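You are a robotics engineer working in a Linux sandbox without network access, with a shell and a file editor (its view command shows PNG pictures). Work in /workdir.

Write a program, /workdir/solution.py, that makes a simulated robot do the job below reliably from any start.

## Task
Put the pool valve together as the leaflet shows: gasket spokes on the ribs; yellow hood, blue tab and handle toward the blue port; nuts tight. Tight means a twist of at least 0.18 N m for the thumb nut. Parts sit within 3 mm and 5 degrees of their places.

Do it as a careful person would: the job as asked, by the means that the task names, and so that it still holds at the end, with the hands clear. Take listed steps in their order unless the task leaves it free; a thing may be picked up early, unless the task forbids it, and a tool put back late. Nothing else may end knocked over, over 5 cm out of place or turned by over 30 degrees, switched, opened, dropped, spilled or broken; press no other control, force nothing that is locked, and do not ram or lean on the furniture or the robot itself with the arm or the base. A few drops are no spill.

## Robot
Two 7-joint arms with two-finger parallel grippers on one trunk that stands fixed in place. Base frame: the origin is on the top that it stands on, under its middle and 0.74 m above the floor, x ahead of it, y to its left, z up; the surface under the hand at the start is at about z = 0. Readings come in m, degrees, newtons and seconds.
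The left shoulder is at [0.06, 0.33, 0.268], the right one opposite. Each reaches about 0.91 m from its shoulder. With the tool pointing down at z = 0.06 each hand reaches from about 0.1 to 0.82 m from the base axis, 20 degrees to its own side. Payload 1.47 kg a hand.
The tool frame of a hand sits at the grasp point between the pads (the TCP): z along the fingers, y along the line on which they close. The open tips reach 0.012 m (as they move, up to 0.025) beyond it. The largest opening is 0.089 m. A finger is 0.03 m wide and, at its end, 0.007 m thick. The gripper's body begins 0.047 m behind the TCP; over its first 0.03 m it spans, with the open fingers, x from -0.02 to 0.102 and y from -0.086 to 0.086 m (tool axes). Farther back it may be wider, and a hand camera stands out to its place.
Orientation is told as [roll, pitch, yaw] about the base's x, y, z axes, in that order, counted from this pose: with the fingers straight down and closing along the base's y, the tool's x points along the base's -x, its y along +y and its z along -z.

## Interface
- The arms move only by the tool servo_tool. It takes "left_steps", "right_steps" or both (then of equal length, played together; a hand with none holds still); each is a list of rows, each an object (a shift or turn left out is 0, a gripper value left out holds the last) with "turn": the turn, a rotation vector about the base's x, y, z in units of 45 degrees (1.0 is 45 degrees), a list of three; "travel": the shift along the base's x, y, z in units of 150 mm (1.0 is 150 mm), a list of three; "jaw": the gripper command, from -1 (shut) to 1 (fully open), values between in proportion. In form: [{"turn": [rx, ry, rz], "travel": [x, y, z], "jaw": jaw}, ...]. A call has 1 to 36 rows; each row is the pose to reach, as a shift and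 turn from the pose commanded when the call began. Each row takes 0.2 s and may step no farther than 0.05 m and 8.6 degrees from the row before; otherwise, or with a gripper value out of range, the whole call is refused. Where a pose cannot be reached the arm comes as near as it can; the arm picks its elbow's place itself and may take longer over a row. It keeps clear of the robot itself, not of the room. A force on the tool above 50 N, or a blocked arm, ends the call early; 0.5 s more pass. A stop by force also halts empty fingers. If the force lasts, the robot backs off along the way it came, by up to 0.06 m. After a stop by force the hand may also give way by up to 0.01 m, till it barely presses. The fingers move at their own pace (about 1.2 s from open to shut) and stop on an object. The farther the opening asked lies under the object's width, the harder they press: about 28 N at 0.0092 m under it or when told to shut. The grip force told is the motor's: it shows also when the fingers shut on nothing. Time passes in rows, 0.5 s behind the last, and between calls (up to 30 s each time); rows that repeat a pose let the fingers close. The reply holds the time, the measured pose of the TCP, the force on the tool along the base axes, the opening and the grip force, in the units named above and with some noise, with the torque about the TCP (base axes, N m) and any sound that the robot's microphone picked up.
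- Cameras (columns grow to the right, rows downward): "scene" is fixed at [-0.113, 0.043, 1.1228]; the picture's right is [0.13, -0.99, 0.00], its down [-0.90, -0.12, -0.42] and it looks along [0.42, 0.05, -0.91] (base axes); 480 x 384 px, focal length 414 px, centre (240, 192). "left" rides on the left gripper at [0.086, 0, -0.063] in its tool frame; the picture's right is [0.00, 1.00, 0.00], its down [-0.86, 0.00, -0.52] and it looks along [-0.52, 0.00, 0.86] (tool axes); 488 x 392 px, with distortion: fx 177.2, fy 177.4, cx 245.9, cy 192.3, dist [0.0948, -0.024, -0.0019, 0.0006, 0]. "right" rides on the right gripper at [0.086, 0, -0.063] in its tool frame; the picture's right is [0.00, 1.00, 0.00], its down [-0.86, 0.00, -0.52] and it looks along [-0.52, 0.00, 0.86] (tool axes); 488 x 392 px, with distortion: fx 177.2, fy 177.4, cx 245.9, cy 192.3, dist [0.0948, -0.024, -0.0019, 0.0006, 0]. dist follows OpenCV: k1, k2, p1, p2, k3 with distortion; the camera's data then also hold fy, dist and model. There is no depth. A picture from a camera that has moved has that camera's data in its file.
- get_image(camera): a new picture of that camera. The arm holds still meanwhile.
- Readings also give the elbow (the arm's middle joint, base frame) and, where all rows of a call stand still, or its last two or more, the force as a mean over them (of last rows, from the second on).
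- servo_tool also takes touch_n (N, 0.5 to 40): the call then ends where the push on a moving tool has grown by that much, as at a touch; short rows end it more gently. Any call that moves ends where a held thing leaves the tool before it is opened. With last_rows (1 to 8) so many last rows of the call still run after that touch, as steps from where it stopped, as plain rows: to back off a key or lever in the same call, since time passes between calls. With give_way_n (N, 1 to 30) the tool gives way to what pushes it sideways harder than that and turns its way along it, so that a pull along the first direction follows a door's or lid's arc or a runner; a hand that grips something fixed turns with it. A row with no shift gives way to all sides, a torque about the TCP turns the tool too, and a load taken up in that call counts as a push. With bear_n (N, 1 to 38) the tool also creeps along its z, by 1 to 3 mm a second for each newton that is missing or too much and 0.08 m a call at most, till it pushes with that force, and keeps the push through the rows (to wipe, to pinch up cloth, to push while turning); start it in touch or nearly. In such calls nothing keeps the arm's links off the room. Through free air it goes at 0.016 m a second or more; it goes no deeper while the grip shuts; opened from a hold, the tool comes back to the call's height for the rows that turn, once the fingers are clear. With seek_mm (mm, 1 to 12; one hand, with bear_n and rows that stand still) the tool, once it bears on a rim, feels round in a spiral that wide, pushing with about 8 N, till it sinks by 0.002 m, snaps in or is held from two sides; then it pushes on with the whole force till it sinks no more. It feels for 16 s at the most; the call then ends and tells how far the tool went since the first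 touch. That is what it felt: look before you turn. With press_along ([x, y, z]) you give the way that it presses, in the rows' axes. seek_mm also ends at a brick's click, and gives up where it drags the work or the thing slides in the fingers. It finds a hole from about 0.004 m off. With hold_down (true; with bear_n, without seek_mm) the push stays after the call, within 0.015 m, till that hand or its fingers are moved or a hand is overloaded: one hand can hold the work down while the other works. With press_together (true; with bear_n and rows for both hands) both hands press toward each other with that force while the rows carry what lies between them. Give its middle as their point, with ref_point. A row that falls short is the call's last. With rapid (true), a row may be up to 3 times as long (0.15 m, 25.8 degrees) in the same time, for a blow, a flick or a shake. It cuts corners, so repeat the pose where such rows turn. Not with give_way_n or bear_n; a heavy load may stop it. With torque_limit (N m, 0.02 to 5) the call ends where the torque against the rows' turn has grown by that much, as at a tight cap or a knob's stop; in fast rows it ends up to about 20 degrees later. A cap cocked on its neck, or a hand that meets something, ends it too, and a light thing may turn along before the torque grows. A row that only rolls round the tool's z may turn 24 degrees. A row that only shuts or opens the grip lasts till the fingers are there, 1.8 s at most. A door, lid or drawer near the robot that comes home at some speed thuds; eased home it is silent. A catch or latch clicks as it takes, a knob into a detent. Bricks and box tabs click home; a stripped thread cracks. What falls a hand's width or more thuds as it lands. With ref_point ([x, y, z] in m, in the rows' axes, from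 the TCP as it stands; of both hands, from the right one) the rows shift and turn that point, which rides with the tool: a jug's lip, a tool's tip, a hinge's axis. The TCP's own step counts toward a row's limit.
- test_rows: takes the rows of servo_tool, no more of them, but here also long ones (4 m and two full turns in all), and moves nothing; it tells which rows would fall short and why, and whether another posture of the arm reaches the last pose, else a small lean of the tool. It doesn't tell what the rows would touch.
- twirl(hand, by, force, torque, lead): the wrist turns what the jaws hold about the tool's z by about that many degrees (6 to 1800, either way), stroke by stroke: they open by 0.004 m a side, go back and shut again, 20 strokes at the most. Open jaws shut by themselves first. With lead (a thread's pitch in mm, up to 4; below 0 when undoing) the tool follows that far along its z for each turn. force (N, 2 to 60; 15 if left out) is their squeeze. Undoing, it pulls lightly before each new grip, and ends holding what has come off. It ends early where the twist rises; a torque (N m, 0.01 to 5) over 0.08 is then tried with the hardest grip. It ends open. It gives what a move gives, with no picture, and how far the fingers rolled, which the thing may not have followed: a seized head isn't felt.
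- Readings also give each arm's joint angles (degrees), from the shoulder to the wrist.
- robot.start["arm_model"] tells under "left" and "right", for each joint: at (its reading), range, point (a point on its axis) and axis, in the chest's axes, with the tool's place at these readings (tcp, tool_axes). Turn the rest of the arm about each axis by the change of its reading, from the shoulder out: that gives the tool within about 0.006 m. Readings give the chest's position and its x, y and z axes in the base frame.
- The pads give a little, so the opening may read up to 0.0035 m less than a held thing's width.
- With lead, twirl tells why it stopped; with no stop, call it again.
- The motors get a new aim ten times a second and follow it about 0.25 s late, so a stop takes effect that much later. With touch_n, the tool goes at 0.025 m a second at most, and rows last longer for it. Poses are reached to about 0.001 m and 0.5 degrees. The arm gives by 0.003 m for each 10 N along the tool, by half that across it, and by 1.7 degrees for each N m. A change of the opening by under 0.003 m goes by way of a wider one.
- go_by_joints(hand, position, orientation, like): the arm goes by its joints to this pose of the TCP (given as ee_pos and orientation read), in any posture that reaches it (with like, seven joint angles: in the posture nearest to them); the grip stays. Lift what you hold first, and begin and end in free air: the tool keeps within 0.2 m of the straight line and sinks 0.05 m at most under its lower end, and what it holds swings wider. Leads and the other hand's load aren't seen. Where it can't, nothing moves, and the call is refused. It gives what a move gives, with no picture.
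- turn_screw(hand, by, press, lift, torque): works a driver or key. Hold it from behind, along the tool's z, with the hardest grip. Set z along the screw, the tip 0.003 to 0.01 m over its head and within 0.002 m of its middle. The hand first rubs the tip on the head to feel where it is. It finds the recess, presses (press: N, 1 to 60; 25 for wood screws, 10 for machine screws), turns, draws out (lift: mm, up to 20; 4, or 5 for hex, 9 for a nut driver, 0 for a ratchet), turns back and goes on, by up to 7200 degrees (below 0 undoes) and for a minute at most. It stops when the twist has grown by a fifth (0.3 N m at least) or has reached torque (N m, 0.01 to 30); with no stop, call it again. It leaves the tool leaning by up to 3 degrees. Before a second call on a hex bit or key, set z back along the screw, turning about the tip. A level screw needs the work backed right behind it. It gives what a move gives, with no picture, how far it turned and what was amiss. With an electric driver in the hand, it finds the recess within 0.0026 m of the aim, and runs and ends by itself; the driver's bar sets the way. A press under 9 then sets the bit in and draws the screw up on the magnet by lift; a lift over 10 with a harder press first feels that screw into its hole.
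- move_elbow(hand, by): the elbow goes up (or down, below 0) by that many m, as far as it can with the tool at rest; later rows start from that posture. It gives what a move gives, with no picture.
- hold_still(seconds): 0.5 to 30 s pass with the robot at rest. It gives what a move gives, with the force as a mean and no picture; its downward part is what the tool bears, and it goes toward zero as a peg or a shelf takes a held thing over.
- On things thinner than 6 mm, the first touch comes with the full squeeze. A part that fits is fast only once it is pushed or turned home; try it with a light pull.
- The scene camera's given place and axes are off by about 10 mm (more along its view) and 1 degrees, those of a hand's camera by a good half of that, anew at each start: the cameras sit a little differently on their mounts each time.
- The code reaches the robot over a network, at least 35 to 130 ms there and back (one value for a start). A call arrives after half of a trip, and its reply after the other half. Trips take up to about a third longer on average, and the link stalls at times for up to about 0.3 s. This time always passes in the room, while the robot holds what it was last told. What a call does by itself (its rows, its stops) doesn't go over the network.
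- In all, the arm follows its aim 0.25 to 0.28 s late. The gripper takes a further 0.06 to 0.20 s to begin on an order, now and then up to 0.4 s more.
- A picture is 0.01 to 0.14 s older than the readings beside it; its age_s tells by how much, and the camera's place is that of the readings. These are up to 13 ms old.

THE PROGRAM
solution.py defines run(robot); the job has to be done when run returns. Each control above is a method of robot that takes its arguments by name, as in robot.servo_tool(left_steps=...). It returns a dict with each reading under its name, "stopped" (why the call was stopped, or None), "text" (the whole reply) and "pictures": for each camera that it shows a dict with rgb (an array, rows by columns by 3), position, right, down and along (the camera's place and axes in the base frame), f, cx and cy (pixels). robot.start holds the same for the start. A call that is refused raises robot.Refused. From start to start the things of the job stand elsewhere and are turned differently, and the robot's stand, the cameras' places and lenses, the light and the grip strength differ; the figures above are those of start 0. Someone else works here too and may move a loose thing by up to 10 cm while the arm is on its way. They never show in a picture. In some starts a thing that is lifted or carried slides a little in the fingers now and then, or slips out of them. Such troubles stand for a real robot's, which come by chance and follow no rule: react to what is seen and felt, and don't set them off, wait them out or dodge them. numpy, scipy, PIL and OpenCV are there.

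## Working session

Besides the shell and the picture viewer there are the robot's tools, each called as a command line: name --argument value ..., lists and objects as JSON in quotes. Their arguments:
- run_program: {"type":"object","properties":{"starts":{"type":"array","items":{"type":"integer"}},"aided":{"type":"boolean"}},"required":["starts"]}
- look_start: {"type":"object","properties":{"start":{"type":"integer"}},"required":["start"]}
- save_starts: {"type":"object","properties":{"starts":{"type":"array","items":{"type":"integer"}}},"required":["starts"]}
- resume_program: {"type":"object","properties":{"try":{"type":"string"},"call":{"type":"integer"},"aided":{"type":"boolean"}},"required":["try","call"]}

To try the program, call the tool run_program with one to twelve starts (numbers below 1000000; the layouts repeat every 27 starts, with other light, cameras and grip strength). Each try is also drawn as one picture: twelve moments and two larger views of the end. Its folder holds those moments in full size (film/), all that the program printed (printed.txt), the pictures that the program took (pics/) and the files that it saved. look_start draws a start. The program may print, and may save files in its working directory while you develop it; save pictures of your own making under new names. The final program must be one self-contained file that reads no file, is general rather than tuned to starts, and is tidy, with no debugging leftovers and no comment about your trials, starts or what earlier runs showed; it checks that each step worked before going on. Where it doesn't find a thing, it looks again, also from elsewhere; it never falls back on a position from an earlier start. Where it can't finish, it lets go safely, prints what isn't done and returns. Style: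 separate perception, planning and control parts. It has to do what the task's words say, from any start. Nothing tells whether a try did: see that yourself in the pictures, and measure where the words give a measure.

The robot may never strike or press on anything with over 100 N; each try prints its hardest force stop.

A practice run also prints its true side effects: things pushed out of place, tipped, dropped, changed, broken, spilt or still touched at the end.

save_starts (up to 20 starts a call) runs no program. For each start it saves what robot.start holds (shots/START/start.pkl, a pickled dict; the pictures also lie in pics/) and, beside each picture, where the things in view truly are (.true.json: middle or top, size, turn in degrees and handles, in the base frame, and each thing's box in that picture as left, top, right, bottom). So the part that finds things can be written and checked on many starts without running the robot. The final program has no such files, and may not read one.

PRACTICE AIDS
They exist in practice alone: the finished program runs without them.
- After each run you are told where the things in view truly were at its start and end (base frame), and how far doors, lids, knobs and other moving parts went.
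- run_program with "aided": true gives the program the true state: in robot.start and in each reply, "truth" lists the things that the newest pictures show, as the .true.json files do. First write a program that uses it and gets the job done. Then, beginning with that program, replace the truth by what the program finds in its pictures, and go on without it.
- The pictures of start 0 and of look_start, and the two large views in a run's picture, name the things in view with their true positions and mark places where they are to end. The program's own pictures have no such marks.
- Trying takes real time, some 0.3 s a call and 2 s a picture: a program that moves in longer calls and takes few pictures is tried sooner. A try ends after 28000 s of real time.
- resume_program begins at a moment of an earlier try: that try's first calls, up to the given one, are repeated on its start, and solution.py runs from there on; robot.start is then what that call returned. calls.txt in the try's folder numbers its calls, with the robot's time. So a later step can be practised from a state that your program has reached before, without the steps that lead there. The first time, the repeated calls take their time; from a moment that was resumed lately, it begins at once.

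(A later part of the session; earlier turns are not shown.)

run_program --starts '[256,257,258,259,260,261,262,263,264,265,266,267]'

```text
start 256: the program ran to its end; ended at 944 s after 510 calls; force stops 0; side effects: none; picture: runs/047_start256/film.png
truly, at the start (base frame, m): spoked gasket middle [0.289, 0.389, 0.013], turned -63.0 degrees; valve rotor middle [0.51, 0.52, 0.052], turned 1.0 degrees; thrust washer middle [0.535, 0.067, 0.003], turned 176.0 degrees; valve spring middle [0.445, 0.348, 0.012], turned 46.0 degrees; valve cover middle [0.193, -0.056, 0.021], turned -152.0 degrees; valve handle middle [0.382, -0.222, 0.013], turned -84.0 degrees; handle pin middle [0.531, -0.164, 0.018], turned -75.0 degrees; thumb nut middle [0.466, -0.263, 0.009], turned 7.0 degrees; thumb nut middle [0.407, -0.349, 0.009], turned -22.0 degrees; thumb nut middle [0.258, -0.257, 0.009], turned -80.0 degrees; thumb nut middle [0.308, -0.276, 0.009], turned 152.0 degrees; pin holder middle [0.531, -0.164, 0.009], turned -75.0 degrees; handle rest middle [0.48, 0.026, 0.017], turned -90.0 degrees; leaflet middle [0.679, 0.2, 0.133], turned -90.0 degrees
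truly, at the end (base frame, m): valve rotor middle [0.341, 0.2, 0.097], turned -90.0 degrees; valve cover middle [0.34, 0.191, 0.106], turned -90.0 degrees; valve handle middle [0.341, 0.154, 0.123], turned -90.0 degrees; handle pin middle [0.336, 0.2, 0.138], turned -90.0 degrees; thumb nut middle [0.393, 0.147, 0.101], turned 30.0 degrees; thumb nut middle [0.287, 0.147, 0.101], turned 12.0 degrees; thumb nut middle [0.287, 0.253, 0.101], turned -130.0 degrees; thumb nut middle [0.393, 0.253, 0.101], turned -169.0 degrees; gasket rest middle [0.34, 0.41, 0.006], turned -90.0 degrees; handle rest middle [0.48, 0.026, 0.017], turned -90.0 degrees; leaflet middle [0.679, 0.2, 0.133], turned -90.0 degrees
Setback: the gasket did not go in.
The valve is assembled.

start 257: the program ran to its end; ended at 929 s after 479 calls; force stops 0; side effects: none; picture: runs/047_start257/film.png
truly, at the start (base frame, m): spoked gasket middle [0.372, 0.414, 0.016], turned 161.0 degrees; valve rotor middle [0.544, 0.548, 0.052], turned 92.0 degrees; thrust washer middle [0.214, 0.267, 0.003], turned -146.0 degrees; valve spring middle [0.5, 0.381, 0.012], turned -162.0 degrees; valve cover middle [0.203, -0.023, 0.021], turned 105.0 degrees; valve handle middle [0.482, 0.171, 0.013], turned 62.0 degrees; handle pin middle [0.38, -0.11, 0.018], turned -103.0 degrees; thumb nut middle [0.457, -0.09, 0.009], turned 132.0 degrees; thumb nut middle [0.164, -0.261, 0.009], turned 77.0 degrees; thumb nut middle [0.191, -0.182, 0.009], turned -35.0 degrees; thumb nut middle [0.351, -0.263, 0.009], turned 30.0 degrees; pin holder middle [0.38, -0.11, 0.009], turned -103.0 degrees; handle rest middle [0.48, 0.026, 0.017], turned -90.0 degrees; gasket rest middle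 [0.34, 0.41, 0.006], turned -90.0 degrees; leaflet middle [0.683, 0.215, 0.133], turned -89.0 degrees
truly, at the end (base frame, m): valve rotor middle [0.341, 0.2, 0.097], turned -90.0 degrees; valve cover middle [0.34, 0.192, 0.106], turned -90.0 degrees; valve handle middle [0.342, 0.154, 0.123], turned -90.0 degrees; handle pin middle [0.336, 0.2, 0.138], turned -89.0 degrees; thumb nut middle [0.393, 0.147, 0.101], turned 120.0 degrees; thumb nut middle [0.287, 0.147, 0.101], turned 102.0 degrees; thumb nut middle [0.287, 0.253, 0.101], turned -105.0 degrees; thumb nut middle [0.393, 0.253, 0.101], turned 51.0 degrees; gasket rest middle [0.34, 0.41, 0.006], turned -90.0 degrees; handle rest middle [0.48, 0.026, 0.017], turned -90.0 degrees; leaflet middle [0.683, 0.215, 0.133], turned -89.0 degrees; pin holder middle [0.38, -0.11, 0.009], turned -103.0 degrees
The valve is assembled.

start 258: the program ran to its end; ended at 960 s after 499 calls; force stops 0; side effects: none; picture: runs/047_start258/film.png
truly, at the start (base frame, m): spoked gasket middle [0.484, 0.267, 0.008], turned -38.0 degrees; valve rotor middle [0.235, 0.575, 0.052], turned -90.0 degrees; thrust washer middle [0.437, 0.255, 0.003], turned 42.0 degrees; valve spring middle [0.477, 0.471, 0.012], turned 47.0 degrees; valve cover middle [0.335, -0.135, 0.021], turned 90.0 degrees; valve handle middle [0.573, -0.214, 0.013], turned -111.0 degrees; handle pin middle [0.394, -0.297, 0.018], turned -109.0 degrees; thumb nut middle [0.441, -0.01, 0.009], turned 174.0 degrees; thumb nut middle [0.403, -0.389, 0.009], turned -66.0 degrees; thumb nut middle [0.166, -0.329, 0.009], turned -104.0 degrees; thumb nut middle [0.2, -0.012, 0.009], turned 89.0 degrees; pin holder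 middle [0.394, -0.297, 0.009], turned -109.0 degrees; handle rest middle [0.48, -0.074, 0.017], turned -90.0 degrees; gasket rest middle [0.34, 0.31, 0.006], turned -90.0 degrees; leaflet middle [0.685, 0.09, 0.133], turned -91.0 degrees
truly, at the end (base frame, m): valve rotor middle [0.341, 0.1, 0.097], turned -90.0 degrees; valve cover middle [0.34, 0.092, 0.106], turned -90.0 degrees; valve handle middle [0.341, 0.055, 0.123], turned -90.0 degrees; handle pin middle [0.336, 0.101, 0.138], turned -89.0 degrees; thumb nut middle [0.393, 0.047, 0.101], turned 149.0 degrees; thumb nut middle [0.287, 0.047, 0.101], turned -13.0 degrees; thumb nut middle [0.393, 0.153, 0.101], turned -5.0 degrees; thumb nut middle [0.287, 0.153, 0.101], turned 95.0 degrees; gasket rest middle [0.34, 0.31, 0.006], turned -90.0 degrees; handle rest middle [0.48, -0.074, 0.017], turned -90.0 degrees; leaflet middle [0.685, 0.09, 0.133], turned -91.0 degrees
Setback: the washer did not go in.
Setback: the fingers missed the spring.
The valve is assembled.

start 259: the program ran to its end; ended at 908 s after 483 calls; force stops 0; side effects: none; picture: runs/047_start259/film.png
truly, at the start (base frame, m): spoked gasket middle [0.473, 0.28, 0.004], turned 88.0 degrees; valve rotor middle [0.343, 0.556, 0.052], turned 110.0 degrees; thrust washer middle [0.484, 0.116, 0.003], turned -38.0 degrees; valve spring middle [0.537, 0.434, 0.012], turned 43.0 degrees; valve cover middle [0.31, -0.089, 0.021], turned 67.0 degrees; valve handle middle [0.486, -0.063, 0.03], turned -76.0 degrees; handle pin middle [0.442, -0.265, 0.018], turned -71.0 degrees; thumb nut middle [0.26, -0.451, 0.009], turned -18.0 degrees; thumb nut middle [0.359, -0.381, 0.009], turned 111.0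 degrees; thumb nut middle [0.644, -0.156, 0.009], turned 166.0 degrees; thumb nut middle [0.218, -0.295, 0.009], turned -117.0 degrees; handle rest middle [0.476, -0.019, 0.017], turned -76.0 degrees; leaflet middle [0.665, 0.108, 0.133], turned -85.0 degrees; gasket rest middle [0.34, 0.31, 0.006], turned -90.0 degrees; pin holder middle [0.442, -0.265, 0.009], turned -71.0 degrees
truly, at the end (base frame, m): valve rotor middle [0.341, 0.1, 0.097], turned -91.0 degrees; valve cover middle [0.34, 0.091, 0.106], turned -90.0 degrees; valve handle middle [0.341, 0.053, 0.123], turned -91.0 degrees; handle pin middle [0.336, 0.099, 0.138], turned -91.0 degrees; thumb nut middle [0.287, 0.047, 0.101], turned 49.0 degrees; thumb nut middle [0.393, 0.153, 0.101], turned 141.0 degrees; thumb nut middle [0.393, 0.047, 0.101], turned -108.0 degrees; thumb nut middle [0.287, 0.153, 0.101], turned 179.0 degrees; handle rest middle [0.476, -0.019, 0.017], turned -76.0 degrees; gasket rest middle [0.34, 0.31, 0.006], turned -90.0 degrees; leaflet middle [0.665, 0.108, 0.133], turned -85.0 degrees
The valve is assembled.

start 260: the program ran to its end; ended at 1015 s after 523 calls; force stops 0; side effects: none; picture: runs/047_start260/film.png
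truly, at the start (base frame, m): spoked gasket middle [0.489, 0.346, 0.004], turned 0.0 degrees; valve rotor middle [0.261, 0.579, 0.052], turned -146.0 degrees; thrust washer middle [0.473, 0.513, 0.003], turned 67.0 degrees; valve spring middle [0.49, 0.19, 0.012], turned -68.0 degrees; valve cover middle [0.288, -0.043, 0.021], turned 74.0 degrees; valve handle middle [0.559, 0.049, 0.013], turned 93.0 degrees; handle pin middle [0.556, -0.15, 0.018], turned -69.0 degrees; thumb nut middle [0.217, 0.189, 0.009], turned -170.0 degrees; thumb nut middle [0.484, 0.105, 0.009], turned 68.0 degrees; thumb nut middle [0.567, -0.069, 0.009], turned 167.0 degrees; handle rest middle [0.48, 0.026, 0.017], turned -90.0 degrees; pin holder middle [0.556, -0.15, 0.009], turned -69.0 degrees; gasket rest middle [0.34, 0.41, 0.006], turned -90.0 degrees; leaflet middle [0.682, 0.189, 0.133], turned -89.0 degrees
truly, at the end (base frame, m): valve rotor middle [0.341, 0.2, 0.097], turned -91.0 degrees; valve cover middle [0.341, 0.192, 0.106], turned -90.0 degrees; valve handle middle [0.341, 0.155, 0.123], turned -91.0 degrees; handle pin middle [0.336, 0.2, 0.138], turned -90.0 degrees; thumb nut middle [0.287, 0.253, 0.101], turned -177.0 degrees; thumb nut middle [0.287, 0.147, 0.101], turned 130.0 degrees; thumb nut middle [0.393, 0.147, 0.101], turned 60.0 degrees; thumb nut middle [0.393, 0.253, 0.101], turned -170.0 degrees; gasket rest middle [0.34, 0.41, 0.006], turned -90.0 degrees; handle rest middle [0.48, 0.026, 0.017], turned -90.0 degrees; leaflet middle [0.682, 0.189, 0.133], turned -89.0 degrees
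Setback: the washer slipped out of the fingers.
Setback: the handle slipped out of the fingers.
The valve is assembled.

start 261: the program ran to its end; ended at 1009 s after 540 calls; force stops 0; side effects: none; picture: runs/047_start261/film.png
truly, at the start (base frame, m): spoked gasket middle [0.441, 0.271, 0.011], turned 17.0 degrees; valve rotor middle [0.236, 0.476, 0.054], turned -64.0 degrees; thrust washer middle [0.448, 0.226, 0.016], turned 107.0 degrees; valve spring middle [0.19, 0.175, 0.012], turned -93.0 degrees; valve cover middle [0.271, -0.325, 0.021], turned -24.0 degrees; valve handle middle [0.368, -0.096, 0.03], turned -88.0 degrees; handle pin middle [0.449, -0.247, 0.018], turned -126.0 degrees; thumb nut middle [0.45, -0.16, 0.009], turned -13.0 degrees; thumb nut middle [0.492, -0.069, 0.009], turned -94.0 degrees; thumb nut middle [0.15, -0.101, 0.009], turned 99.0 degrees; thumb nut middle [0.543, -0.383, 0.009], turned 156.0 degrees; leaflet middle [0.672, 0.116, 0.133], turned -89.0 degrees; pin holder middle [0.449, -0.247, 0.009], turned -126.0 degrees; handle rest middle [0.367, -0.05, 0.017], turned -88.0 degrees; gasket rest middle [0.34, 0.31, 0.006], turned -90.0 degrees
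truly, at the end (base frame, m): valve rotor middle [0.341, 0.1, 0.097], turned -89.0 degrees; valve cover middle [0.34, 0.093, 0.106], turned -90.0 degrees; valve handle middle [0.342, 0.055, 0.123], turned -89.0 degrees; handle pin middle [0.336, 0.101, 0.138], turned -90.0 degrees; thumb nut middle [0.393, 0.047, 0.101], turned -22.0 degrees; thumb nut middle [0.393, 0.153, 0.101], turned -88.0 degrees; thumb nut middle [0.287, 0.153, 0.101], turned 107.0 degrees; thumb nut middle [0.287, 0.047, 0.101], turned -162.0 degrees; handle rest middle [0.367, -0.05, 0.017], turned -88.0 degrees; gasket rest middle [0.34, 0.31, 0.006], turned -90.0 degrees; leaflet middle [0.672, 0.116, 0.133], turned -89.0 degrees
Setback: the fingers missed the nut.
Setback: the handle did not go in.
The valve is assembled.

start 262: the program ran to its end; ended at 986 s after 499 calls; force stops 0; side effects: none; picture: runs/047_start262/film.png
truly, at the start (base frame, m): spoked gasket middle [0.431, 0.304, 0.004], turned 66.0 degrees; valve rotor middle [0.238, 0.606, 0.052], turned 91.0 degrees; thrust washer middle [0.466, 0.057, 0.003], turned -141.0 degrees; valve spring middle [0.557, 0.411, 0.012], turned 41.0 degrees; valve cover middle [0.215, -0.082, 0.021], turned 92.0 degrees; valve handle middle [0.521, -0.13, 0.013], turned -45.0 degrees; handle pin middle [0.373, -0.204, 0.018], turned -101.0 degrees; thumb nut middle [0.157, 0.072, 0.009], turned 172.0 degrees; thumb nut middle [0.281, -0.217, 0.009], turned -39.0 degrees; thumb nut middle [0.286, -0.271, 0.009], turned 103.0 degrees; thumb nut middle [0.434, -0.292, 0.009], turned -9.0 degrees; leaflet middle [0.631, 0.143, 0.133], turned -88.0 degrees; handle rest middle [0.43, -0.024, 0.017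], turned -90.0 degrees; pin holder middle [0.373, -0.204, 0.009], turned -101.0 degrees; gasket rest middle [0.29, 0.36, 0.006], turned -90.0 degrees
truly, at the end (base frame, m): valve rotor middle [0.291, 0.15, 0.097], turned -90.0 degrees; valve cover middle [0.291, 0.142, 0.106], turned -90.0 degrees; valve handle middle [0.291, 0.104, 0.123], turned -90.0 degrees; handle pin middle [0.286, 0.15, 0.138], turned -90.0 degrees; thumb nut middle [0.343, 0.097, 0.101], turned 120.0 degrees; thumb nut middle [0.237, 0.203, 0.101], turned -38.0 degrees; thumb nut middle [0.343, 0.203, 0.101], turned 105.0 degrees; thumb nut middle [0.237, 0.097, 0.101], turned 28.0 degrees; gasket rest middle [0.29, 0.36, 0.006], turned -90.0 degrees; handle rest middle [0.43, -0.024, 0.017], turned -90.0 degrees; leaflet middle [0.631, 0.143, 0.133], turned -88.0 degrees
Setback: the spring slipped out of the fingers.
The valve is assembled.

start 263: the program ran to its end; ended at 252 s after 149 calls; force stops 1, the hardest at 50 N; side effects: valve washer is still touched; picture: runs/047_start263/film.png
truly, at the start (base frame, m): spoked gasket middle [0.444, 0.313, 0.004], turned -89.0 degrees; valve rotor middle [0.227, 0.399, 0.052], turned -169.0 degrees; thrust washer middle [0.238, 0.253, 0.003], turned 125.0 degrees; valve spring middle [0.464, 0.43, 0.012], turned -68.0 degrees; valve cover middle [0.211, 0.037, 0.021], turned 65.0 degrees; valve handle middle [0.643, -0.171, 0.013], turned 123.0 degrees; handle pin middle [0.512, -0.093, 0.018], turned -111.0 degrees; thumb nut middle [0.413, -0.082, 0.009], turned 63.0 degrees; thumb nut middle [0.399, -0.307, 0.009], turned 147.0 degrees; thumb nut middle [0.274, -0.161, 0.009], turned -128.0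 degrees; thumb nut middle [0.13, -0.221, 0.009], turned -55.0 degrees; pin holder middle [0.512, -0.093, 0.009], turned -111.0 degrees; handle rest middle [0.48, 0.026, 0.017], turned -90.0 degrees; leaflet middle [0.634, 0.227, 0.133], turned -88.0 degrees; gasket rest middle [0.34, 0.41, 0.006], turned -90.0 degrees
truly, at the end (base frame, m): valve rotor middle [0.34, 0.201, 0.097], turned -90.0 degrees; thrust washer middle [0.243, 0.252, 0.031], turned 129.0 degrees; valve spring middle [0.464, 0.43, 0.012], turned -68.0 degrees; valve cover middle [0.211, 0.037, 0.021], turned 65.0 degrees; valve handle middle [0.643, -0.171, 0.013], turned 123.0 degrees; handle pin middle [0.512, -0.093, 0.018], turned -111.0 degrees; thumb nut middle [0.413, -0.082, 0.009], turned 63.0 degrees; thumb nut middle [0.399, -0.307, 0.009], turned 147.0 degrees; thumb nut middle [0.274, -0.161, 0.009], turned -128.0 degrees; thumb nut middle [0.13, -0.221, 0.009], turned -55.0 degrees; gasket rest middle [0.34, 0.41, 0.006], turned -90.0 degrees; rotor rest middle [0.34, 0.56, 0.011], turned -90.0 degrees; handle rest middle [0.48, 0.026, 0.017], turned -90.0 degrees; leaflet middle [0.634, 0.227, 0.133], turned -88.0 degrees; pin holder middle [0.512, -0.093, 0.009], turned -111.0 degrees
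Setback: the left arm did not get to its pose.
Setback: the left arm did not get to its pose.
Setback: the left arm did not get to its pose.
Setback: the left arm did not get to its pose.
Setback: the left arm did not get to its pose.
Setback: the left arm did not get to its pose.
Setback: the left arm did not get to its pose.
Setback: the left arm did not get to its pose.
Setback: the left arm did not get to its pose.
Setback: the left arm did not get to its pose.
Setback: the left arm did not get to its pose.
Setback: the left arm did not get to its pose.
Setback: the left arm did not get to its pose.
Setback: the left arm did not get to its pose.
Stopped: too many setbacks with the washer. Not fitted: washer, spring, cover, nut, nut, nut, nut, handle, pin.
The left hand could not be taken clear: the left arm did not get to its pose.

start 264: the program ran to its end; ended at 997 s after 496 calls; force stops 0; side effects: none; picture: runs/047_start264/film.png
truly, at the start (base frame, m): spoked gasket middle [0.282, 0.331, 0.016], turned -35.0 degrees; valve rotor middle [0.421, 0.562, 0.052], turned -127.0 degrees; thrust washer middle [0.108, 0.118, 0.003], turned 86.0 degrees; valve spring middle [0.423, 0.33, 0.012], turned 24.0 degrees; valve cover middle [0.295, -0.047, 0.021], turned 94.0 degrees; valve handle middle [0.484, -0.132, 0.013], turned 175.0 degrees; handle pin middle [0.418, -0.217, 0.018], turned -107.0 degrees; thumb nut middle [0.166, -0.151, 0.009], turned -172.0 degrees; thumb nut middle [0.396, -0.288, 0.009], turned -121.0 degrees; thumb nut middle [0.427, 0.157, 0.009], turned 118.0 degrees; thumb nut middle [0.22, -0.303, 0.009], turned 19.0 degrees; leaflet middle [0.61, 0.193, 0.133], turned -98.0 degrees; handle rest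 middle [0.43, -0.024, 0.017], turned -90.0 degrees; pin holder middle [0.418, -0.217, 0.009], turned -107.0 degrees; gasket rest middle [0.285, 0.376, 0.006], turned -98.0 degrees
truly, at the end (base frame, m): valve rotor middle [0.291, 0.15, 0.097], turned -91.0 degrees; valve cover middle [0.29, 0.142, 0.106], turned -89.0 degrees; valve handle middle [0.291, 0.104, 0.123], turned -91.0 degrees; handle pin middle [0.286, 0.15, 0.138], turned -90.0 degrees; thumb nut middle [0.237, 0.203, 0.101], turned 78.0 degrees; thumb nut middle [0.343, 0.203, 0.101], turned -78.0 degrees; thumb nut middle [0.343, 0.097, 0.101], turned 58.0 degrees; thumb nut middle [0.237, 0.097, 0.101], turned -61.0 degrees; handle rest middle [0.43, -0.024, 0.017], turned -90.0 degrees; gasket rest middle [0.285, 0.376, 0.006], turned -98.0 degrees; leaflet middle [0.61, 0.193, 0.133], turned -98.0 degrees
Setback: the nut slipped out of the fingers.
Setback: the handle did not go in.
The valve is assembled.

start 265: the program ran to its end; ended at 920 s after 469 calls; force stops 0; side effects: none; picture: runs/047_start265/film.png
truly, at the start (base frame, m): spoked gasket middle [0.492, 0.205, 0.004], turned -84.0 degrees; valve rotor middle [0.464, 0.529, 0.055], turned 161.0 degrees; thrust washer middle [0.459, 0.132, 0.003], turned -76.0 degrees; valve spring middle [0.541, 0.305, 0.012], turned 138.0 degrees; valve cover middle [0.218, -0.023, 0.021], turned 96.0 degrees; valve handle middle [0.48, 0.008, 0.013], turned 116.0 degrees; handle pin middle [0.453, -0.319, 0.018], turned -66.0 degrees; thumb nut middle [0.387, -0.18, 0.009], turned -73.0 degrees; thumb nut middle [0.194, -0.23, 0.009], turned 12.0 degrees; thumb nut middle [0.525, -0.233, 0.009],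 turned -85.0 degrees; thumb nut middle [0.378, -0.257, 0.009], turned 93.0 degrees; pin holder middle [0.453, -0.319, 0.009], turned -66.0 degrees; handle rest middle [0.48, -0.074, 0.017], turned -90.0 degrees; leaflet middle [0.687, 0.099, 0.133], turned -91.0 degrees; gasket rest middle [0.34, 0.31, 0.006], turned -90.0 degrees
truly, at the end (base frame, m): valve rotor middle [0.341, 0.1, 0.097], turned -90.0 degrees; valve cover middle [0.34, 0.091, 0.106], turned -90.0 degrees; valve handle middle [0.341, 0.054, 0.123], turned -90.0 degrees; handle pin middle [0.336, 0.1, 0.138], turned -91.0 degrees; thumb nut middle [0.393, 0.047, 0.101], turned -91.0 degrees; thumb nut middle [0.287, 0.153, 0.101], turned -77.0 degrees; thumb nut middle [0.287, 0.047, 0.101], turned -70.0 degrees; thumb nut middle [0.393, 0.153, 0.101], turned 102.0 degrees; gasket rest middle [0.34, 0.31, 0.006], turned -90.0 degrees; handle rest middle [0.48, -0.074, 0.017], turned -90.0 degrees; leaflet middle [0.687, 0.099, 0.133], turned -91.0 degrees
Setback: the fingers missed the nut.
Setback: the nut did not go in.
The valve is assembled.

start 266: the program ran to its end; ended at 889 s after 467 calls; force stops 0; side effects: none; picture: runs/047_start266/film.png
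truly, at the start (base frame, m): spoked gasket middle [0.502, 0.357, 0.004], turned -84.0 degrees; valve rotor middle [0.249, 0.401, 0.052], turned -75.0 degrees; thrust washer middle [0.144, 0.018, 0.003], turned -29.0 degrees; valve spring middle [0.457, 0.145, 0.012], turned -83.0 degrees; valve cover middle [0.335, -0.235, 0.021], turned 90.0 degrees; valve handle middle [0.098, -0.16, 0.013], turned 89.0 degrees; handle pin middle [0.395, -0.401, 0.018], turned -107.0 degrees; thumb nut middle [0.325, -0.413, 0.009], turned 69.0 degrees; thumb nut middle [0.573, -0.308, 0.009], turned -32.0 degrees; thumb nut middle [0.315, -0.484, 0.009], turned -90.0 degrees; thumb nut middle [0.458, -0.245, 0.009], turned -28.0 degrees; handle rest middle [0.48, -0.174, 0.017], turned -90.0 degrees; pin holder middle [0.395, -0.401, 0.009], turned -107.0 degrees; gasket rest middle [0.34, 0.21, 0.006], turned -90.0 degrees
truly, at the end (base frame, m): valve rotor middle [0.341, 0.0, 0.097], turned -90.0 degrees; valve cover middle [0.34, -0.009, 0.106], turned -90.0 degrees; valve handle middle [0.341, -0.046, 0.123], turned -90.0 degrees; handle pin middle [0.336, -0.001, 0.138], turned -91.0 degrees; thumb nut middle [0.393, 0.053, 0.101], turned 120.0 degrees; thumb nut middle [0.287, 0.053, 0.101], turned 10.0 degrees; thumb nut middle [0.287, -0.053, 0.101], turned -45.0 degrees; thumb nut middle [0.393, -0.053, 0.101], turned -16.0 degrees; gasket rest middle [0.34, 0.21, 0.006], turned -90.0 degrees; handle rest middle [0.48, -0.174, 0.017], turned -90.0 degrees; leaflet middle [0.687, -0.052, 0.133], turned -89.0 degrees
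The valve is assembled.

start 267: the program ran to its end; ended at 891 s after 451 calls; force stops 0; side effects: none; picture: runs/047_start267/film.png
truly, at the start (base frame, m): spoked gasket middle [0.321, 0.28, 0.016], turned -108.0 degrees; valve rotor middle [0.504, 0.219, 0.052], turned -63.0 degrees; thrust washer middle [0.457, 0.508, 0.003], turned 70.0 degrees; valve spring middle [0.517, 0.349, 0.012], turned 42.0 degrees; valve cover middle [0.217, -0.135, 0.021], turned -177.0 degrees; valve handle middle [0.504, -0.012, 0.03], turned -58.0 degrees; handle pin middle [0.5, -0.27, 0.018], turned -94.0 degrees; thumb nut middle [0.4, -0.362, 0.009], turned 177.0 degrees; thumb nut middle [0.394, -0.174, 0.009], turned 173.0 degrees; thumb nut middle [0.488, -0.343, 0.009], turned -2.0 degrees; thumb nut middle [0.24, -0.282, 0.009], turned -156.0 degrees; handle rest middle [0.479, 0.027, 0.017], turned -58.0 degrees; pin holder middle [0.5, -0.27, 0.009], turned -94.0 degrees; gasket rest middle [0.334, 0.32, 0.006], turned -105.0 degrees; leaflet middle [0.689, 0.141, 0.133], turned -92.0 degrees
truly, at the end (base frame, m): valve rotor middle [0.34, 0.1, 0.097], turned -90.0 degrees; valve spring middle [0.339, 0.098, 0.096], turned -1.0 degrees; valve cover middle [0.34, 0.091, 0.106], turned -90.0 degrees; valve handle middle [0.34, 0.054, 0.123], turned -90.0 degrees; handle pin middle [0.335, 0.1, 0.139], turned -90.0 degrees; thumb nut middle [0.287, 0.047, 0.101], turned -132.0 degrees; thumb nut middle [0.393, 0.047, 0.101], turned 172.0 degrees; thumb nut middle [0.393, 0.153, 0.101], turned 36.0 degrees; thumb nut middle [0.287, 0.153, 0.101], turned 143.0 degrees; handle rest middle [0.479, 0.027, 0.017], turned -58.0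 degrees; gasket rest middle [0.334, 0.32, 0.006], turned -104.0 degrees; leaflet middle [0.689, 0.141, 0.133], turned -92.0 degrees
The valve is assembled.
```

```bash
cd /workdir; cmp solution.py cand_v4.py && echo same; cp cand_v4.py final_v4.py; cp -r src src_v4; ls runs | tail -15; cat runs/047_start263/printed.txt; wc -l src/*.py
```

```text
same
046_start253
046_start254
046_start255
047_start256
047_start257
047_start258
047_start259
047_start260
047_start261
047_start262
047_start263
047_start264
047_start265
047_start266
047_start267
Setback: the left arm did not get to its pose.
Setback: the left arm did not get to its pose.
Setback: the left arm did not get to its pose.
Setback: the left arm did not get to its pose.
Setback: the left arm did not get to its pose.
Setback: the left arm did not get to its pose.
Setback: the left arm did not get to its pose.
Setback: the left arm did not get to its pose.
Setback: the left arm did not get to its pose.
Setback: the left arm did not get to its pose.
Setback: the left arm did not get to its pose.
Setback: the left arm did not get to its pose.
Setback: the left arm did not get to its pose.
Setback: the left arm did not get to its pose.
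Stopped: too many setbacks with the washer. Not fitted: washer, spring, cover, nut, nut, nut, nut, handle, pin.
The left hand could not be taken clear: the left arm did not get to its pose.
   228 src/a_geometry.py
   127 src/b_models.py
   223 src/c_view.py
   311 src/d_search.py
   210 src/e_scene.py
   215 src/f_reach.py
   425 src/g_plan.py
   135 src/h_arm.py
   216 src/i_workplace.py
   392 src/j_job.py
  2482 total
```

View /workdir/runs/047_start263/film.png

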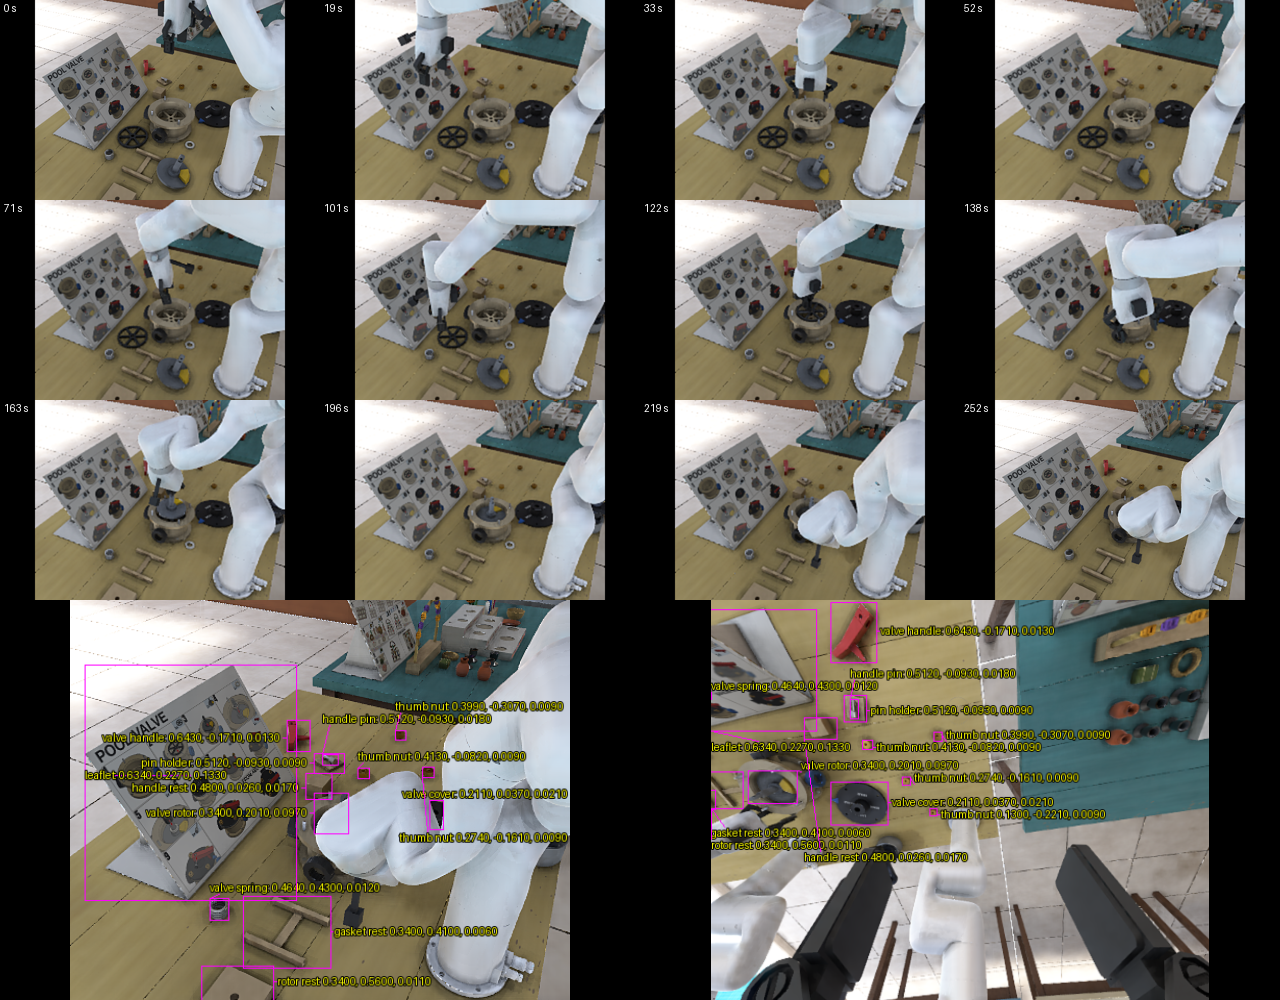

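```bash
cd /workdir; tail -40 runs/047_start263/calls.txt | cut -c1-420; ls runs/047_start263 runs/047_start263/pics | head -60
```

```text
110 204.2 s servo_tool
111 205.3 s hold_still
112 205.4 s get_image
113 207.7 s servo_tool
114 211.2 s servo_tool
115 212.0 s servo_tool
116 212.8 s servo_tool
117 213.7 s servo_tool
118 215.1 s servo_tool
119 216.3 s servo_tool
120 217.4 s servo_tool
121 218.4 s servo_tool
122 219.3 s servo_tool
123 220.3 s servo_tool
124 221.2 s servo_tool
125 222.1 s servo_tool
126 223.0 s servo_tool
127 224.2 s servo_tool
128 225.1 s servo_tool
129 226.1 s servo_tool
130 226.9 s servo_tool
131 227.9 s servo_tool
132 228.8 s servo_tool
133 229.8 s servo_tool
134 230.6 s servo_tool
135 231.6 s servo_tool
136 232.5 s servo_tool
137 233.4 s servo_tool
138 234.3 s servo_tool
139 236.9 s servo_tool
140 237.7 s servo_tool
141 240.1 s servo_tool
142 241.0 s servo_tool
143 243.5 s servo_tool
144 244.4 s servo_tool
145 246.9 s servo_tool
146 247.8 s servo_tool
147 250.3 s servo_tool
148 251.1 s servo_tool
149 252.1 s servo_tool
runs/047_start263:
calls.txt
film
film.png
pics
printed.txt
solution.py

runs/047_start263/pics:
000_left.json
000_left.png
000_right.json
000_right.png
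000_scene.json
000_scene.png
004_right.json
004_right.png
011_left.json
011_left.png
015_left.json
015_left.png
018_left.json
018_left.png
024_right.json
024_right.png
028_right.json
028_right.png
031_right.json
031_right.png
035_right.json
035_right.png
043_left.json
043_left.png
046_left.json
046_left.png
050_left.json
050_left.png
054_left.json
054_left.png
059_left.json
059_left.png
063_left.json
063_left.png
074_left.json
074_left.png
080_left.json
080_left.png
087_left.json
087_left.png
091_left.json
091_left.png
096_left.json
096_left.png
110_left.json
110_left.png
120_left.json
120_left.png
125_right.json
125_right.png
128_right.json
```

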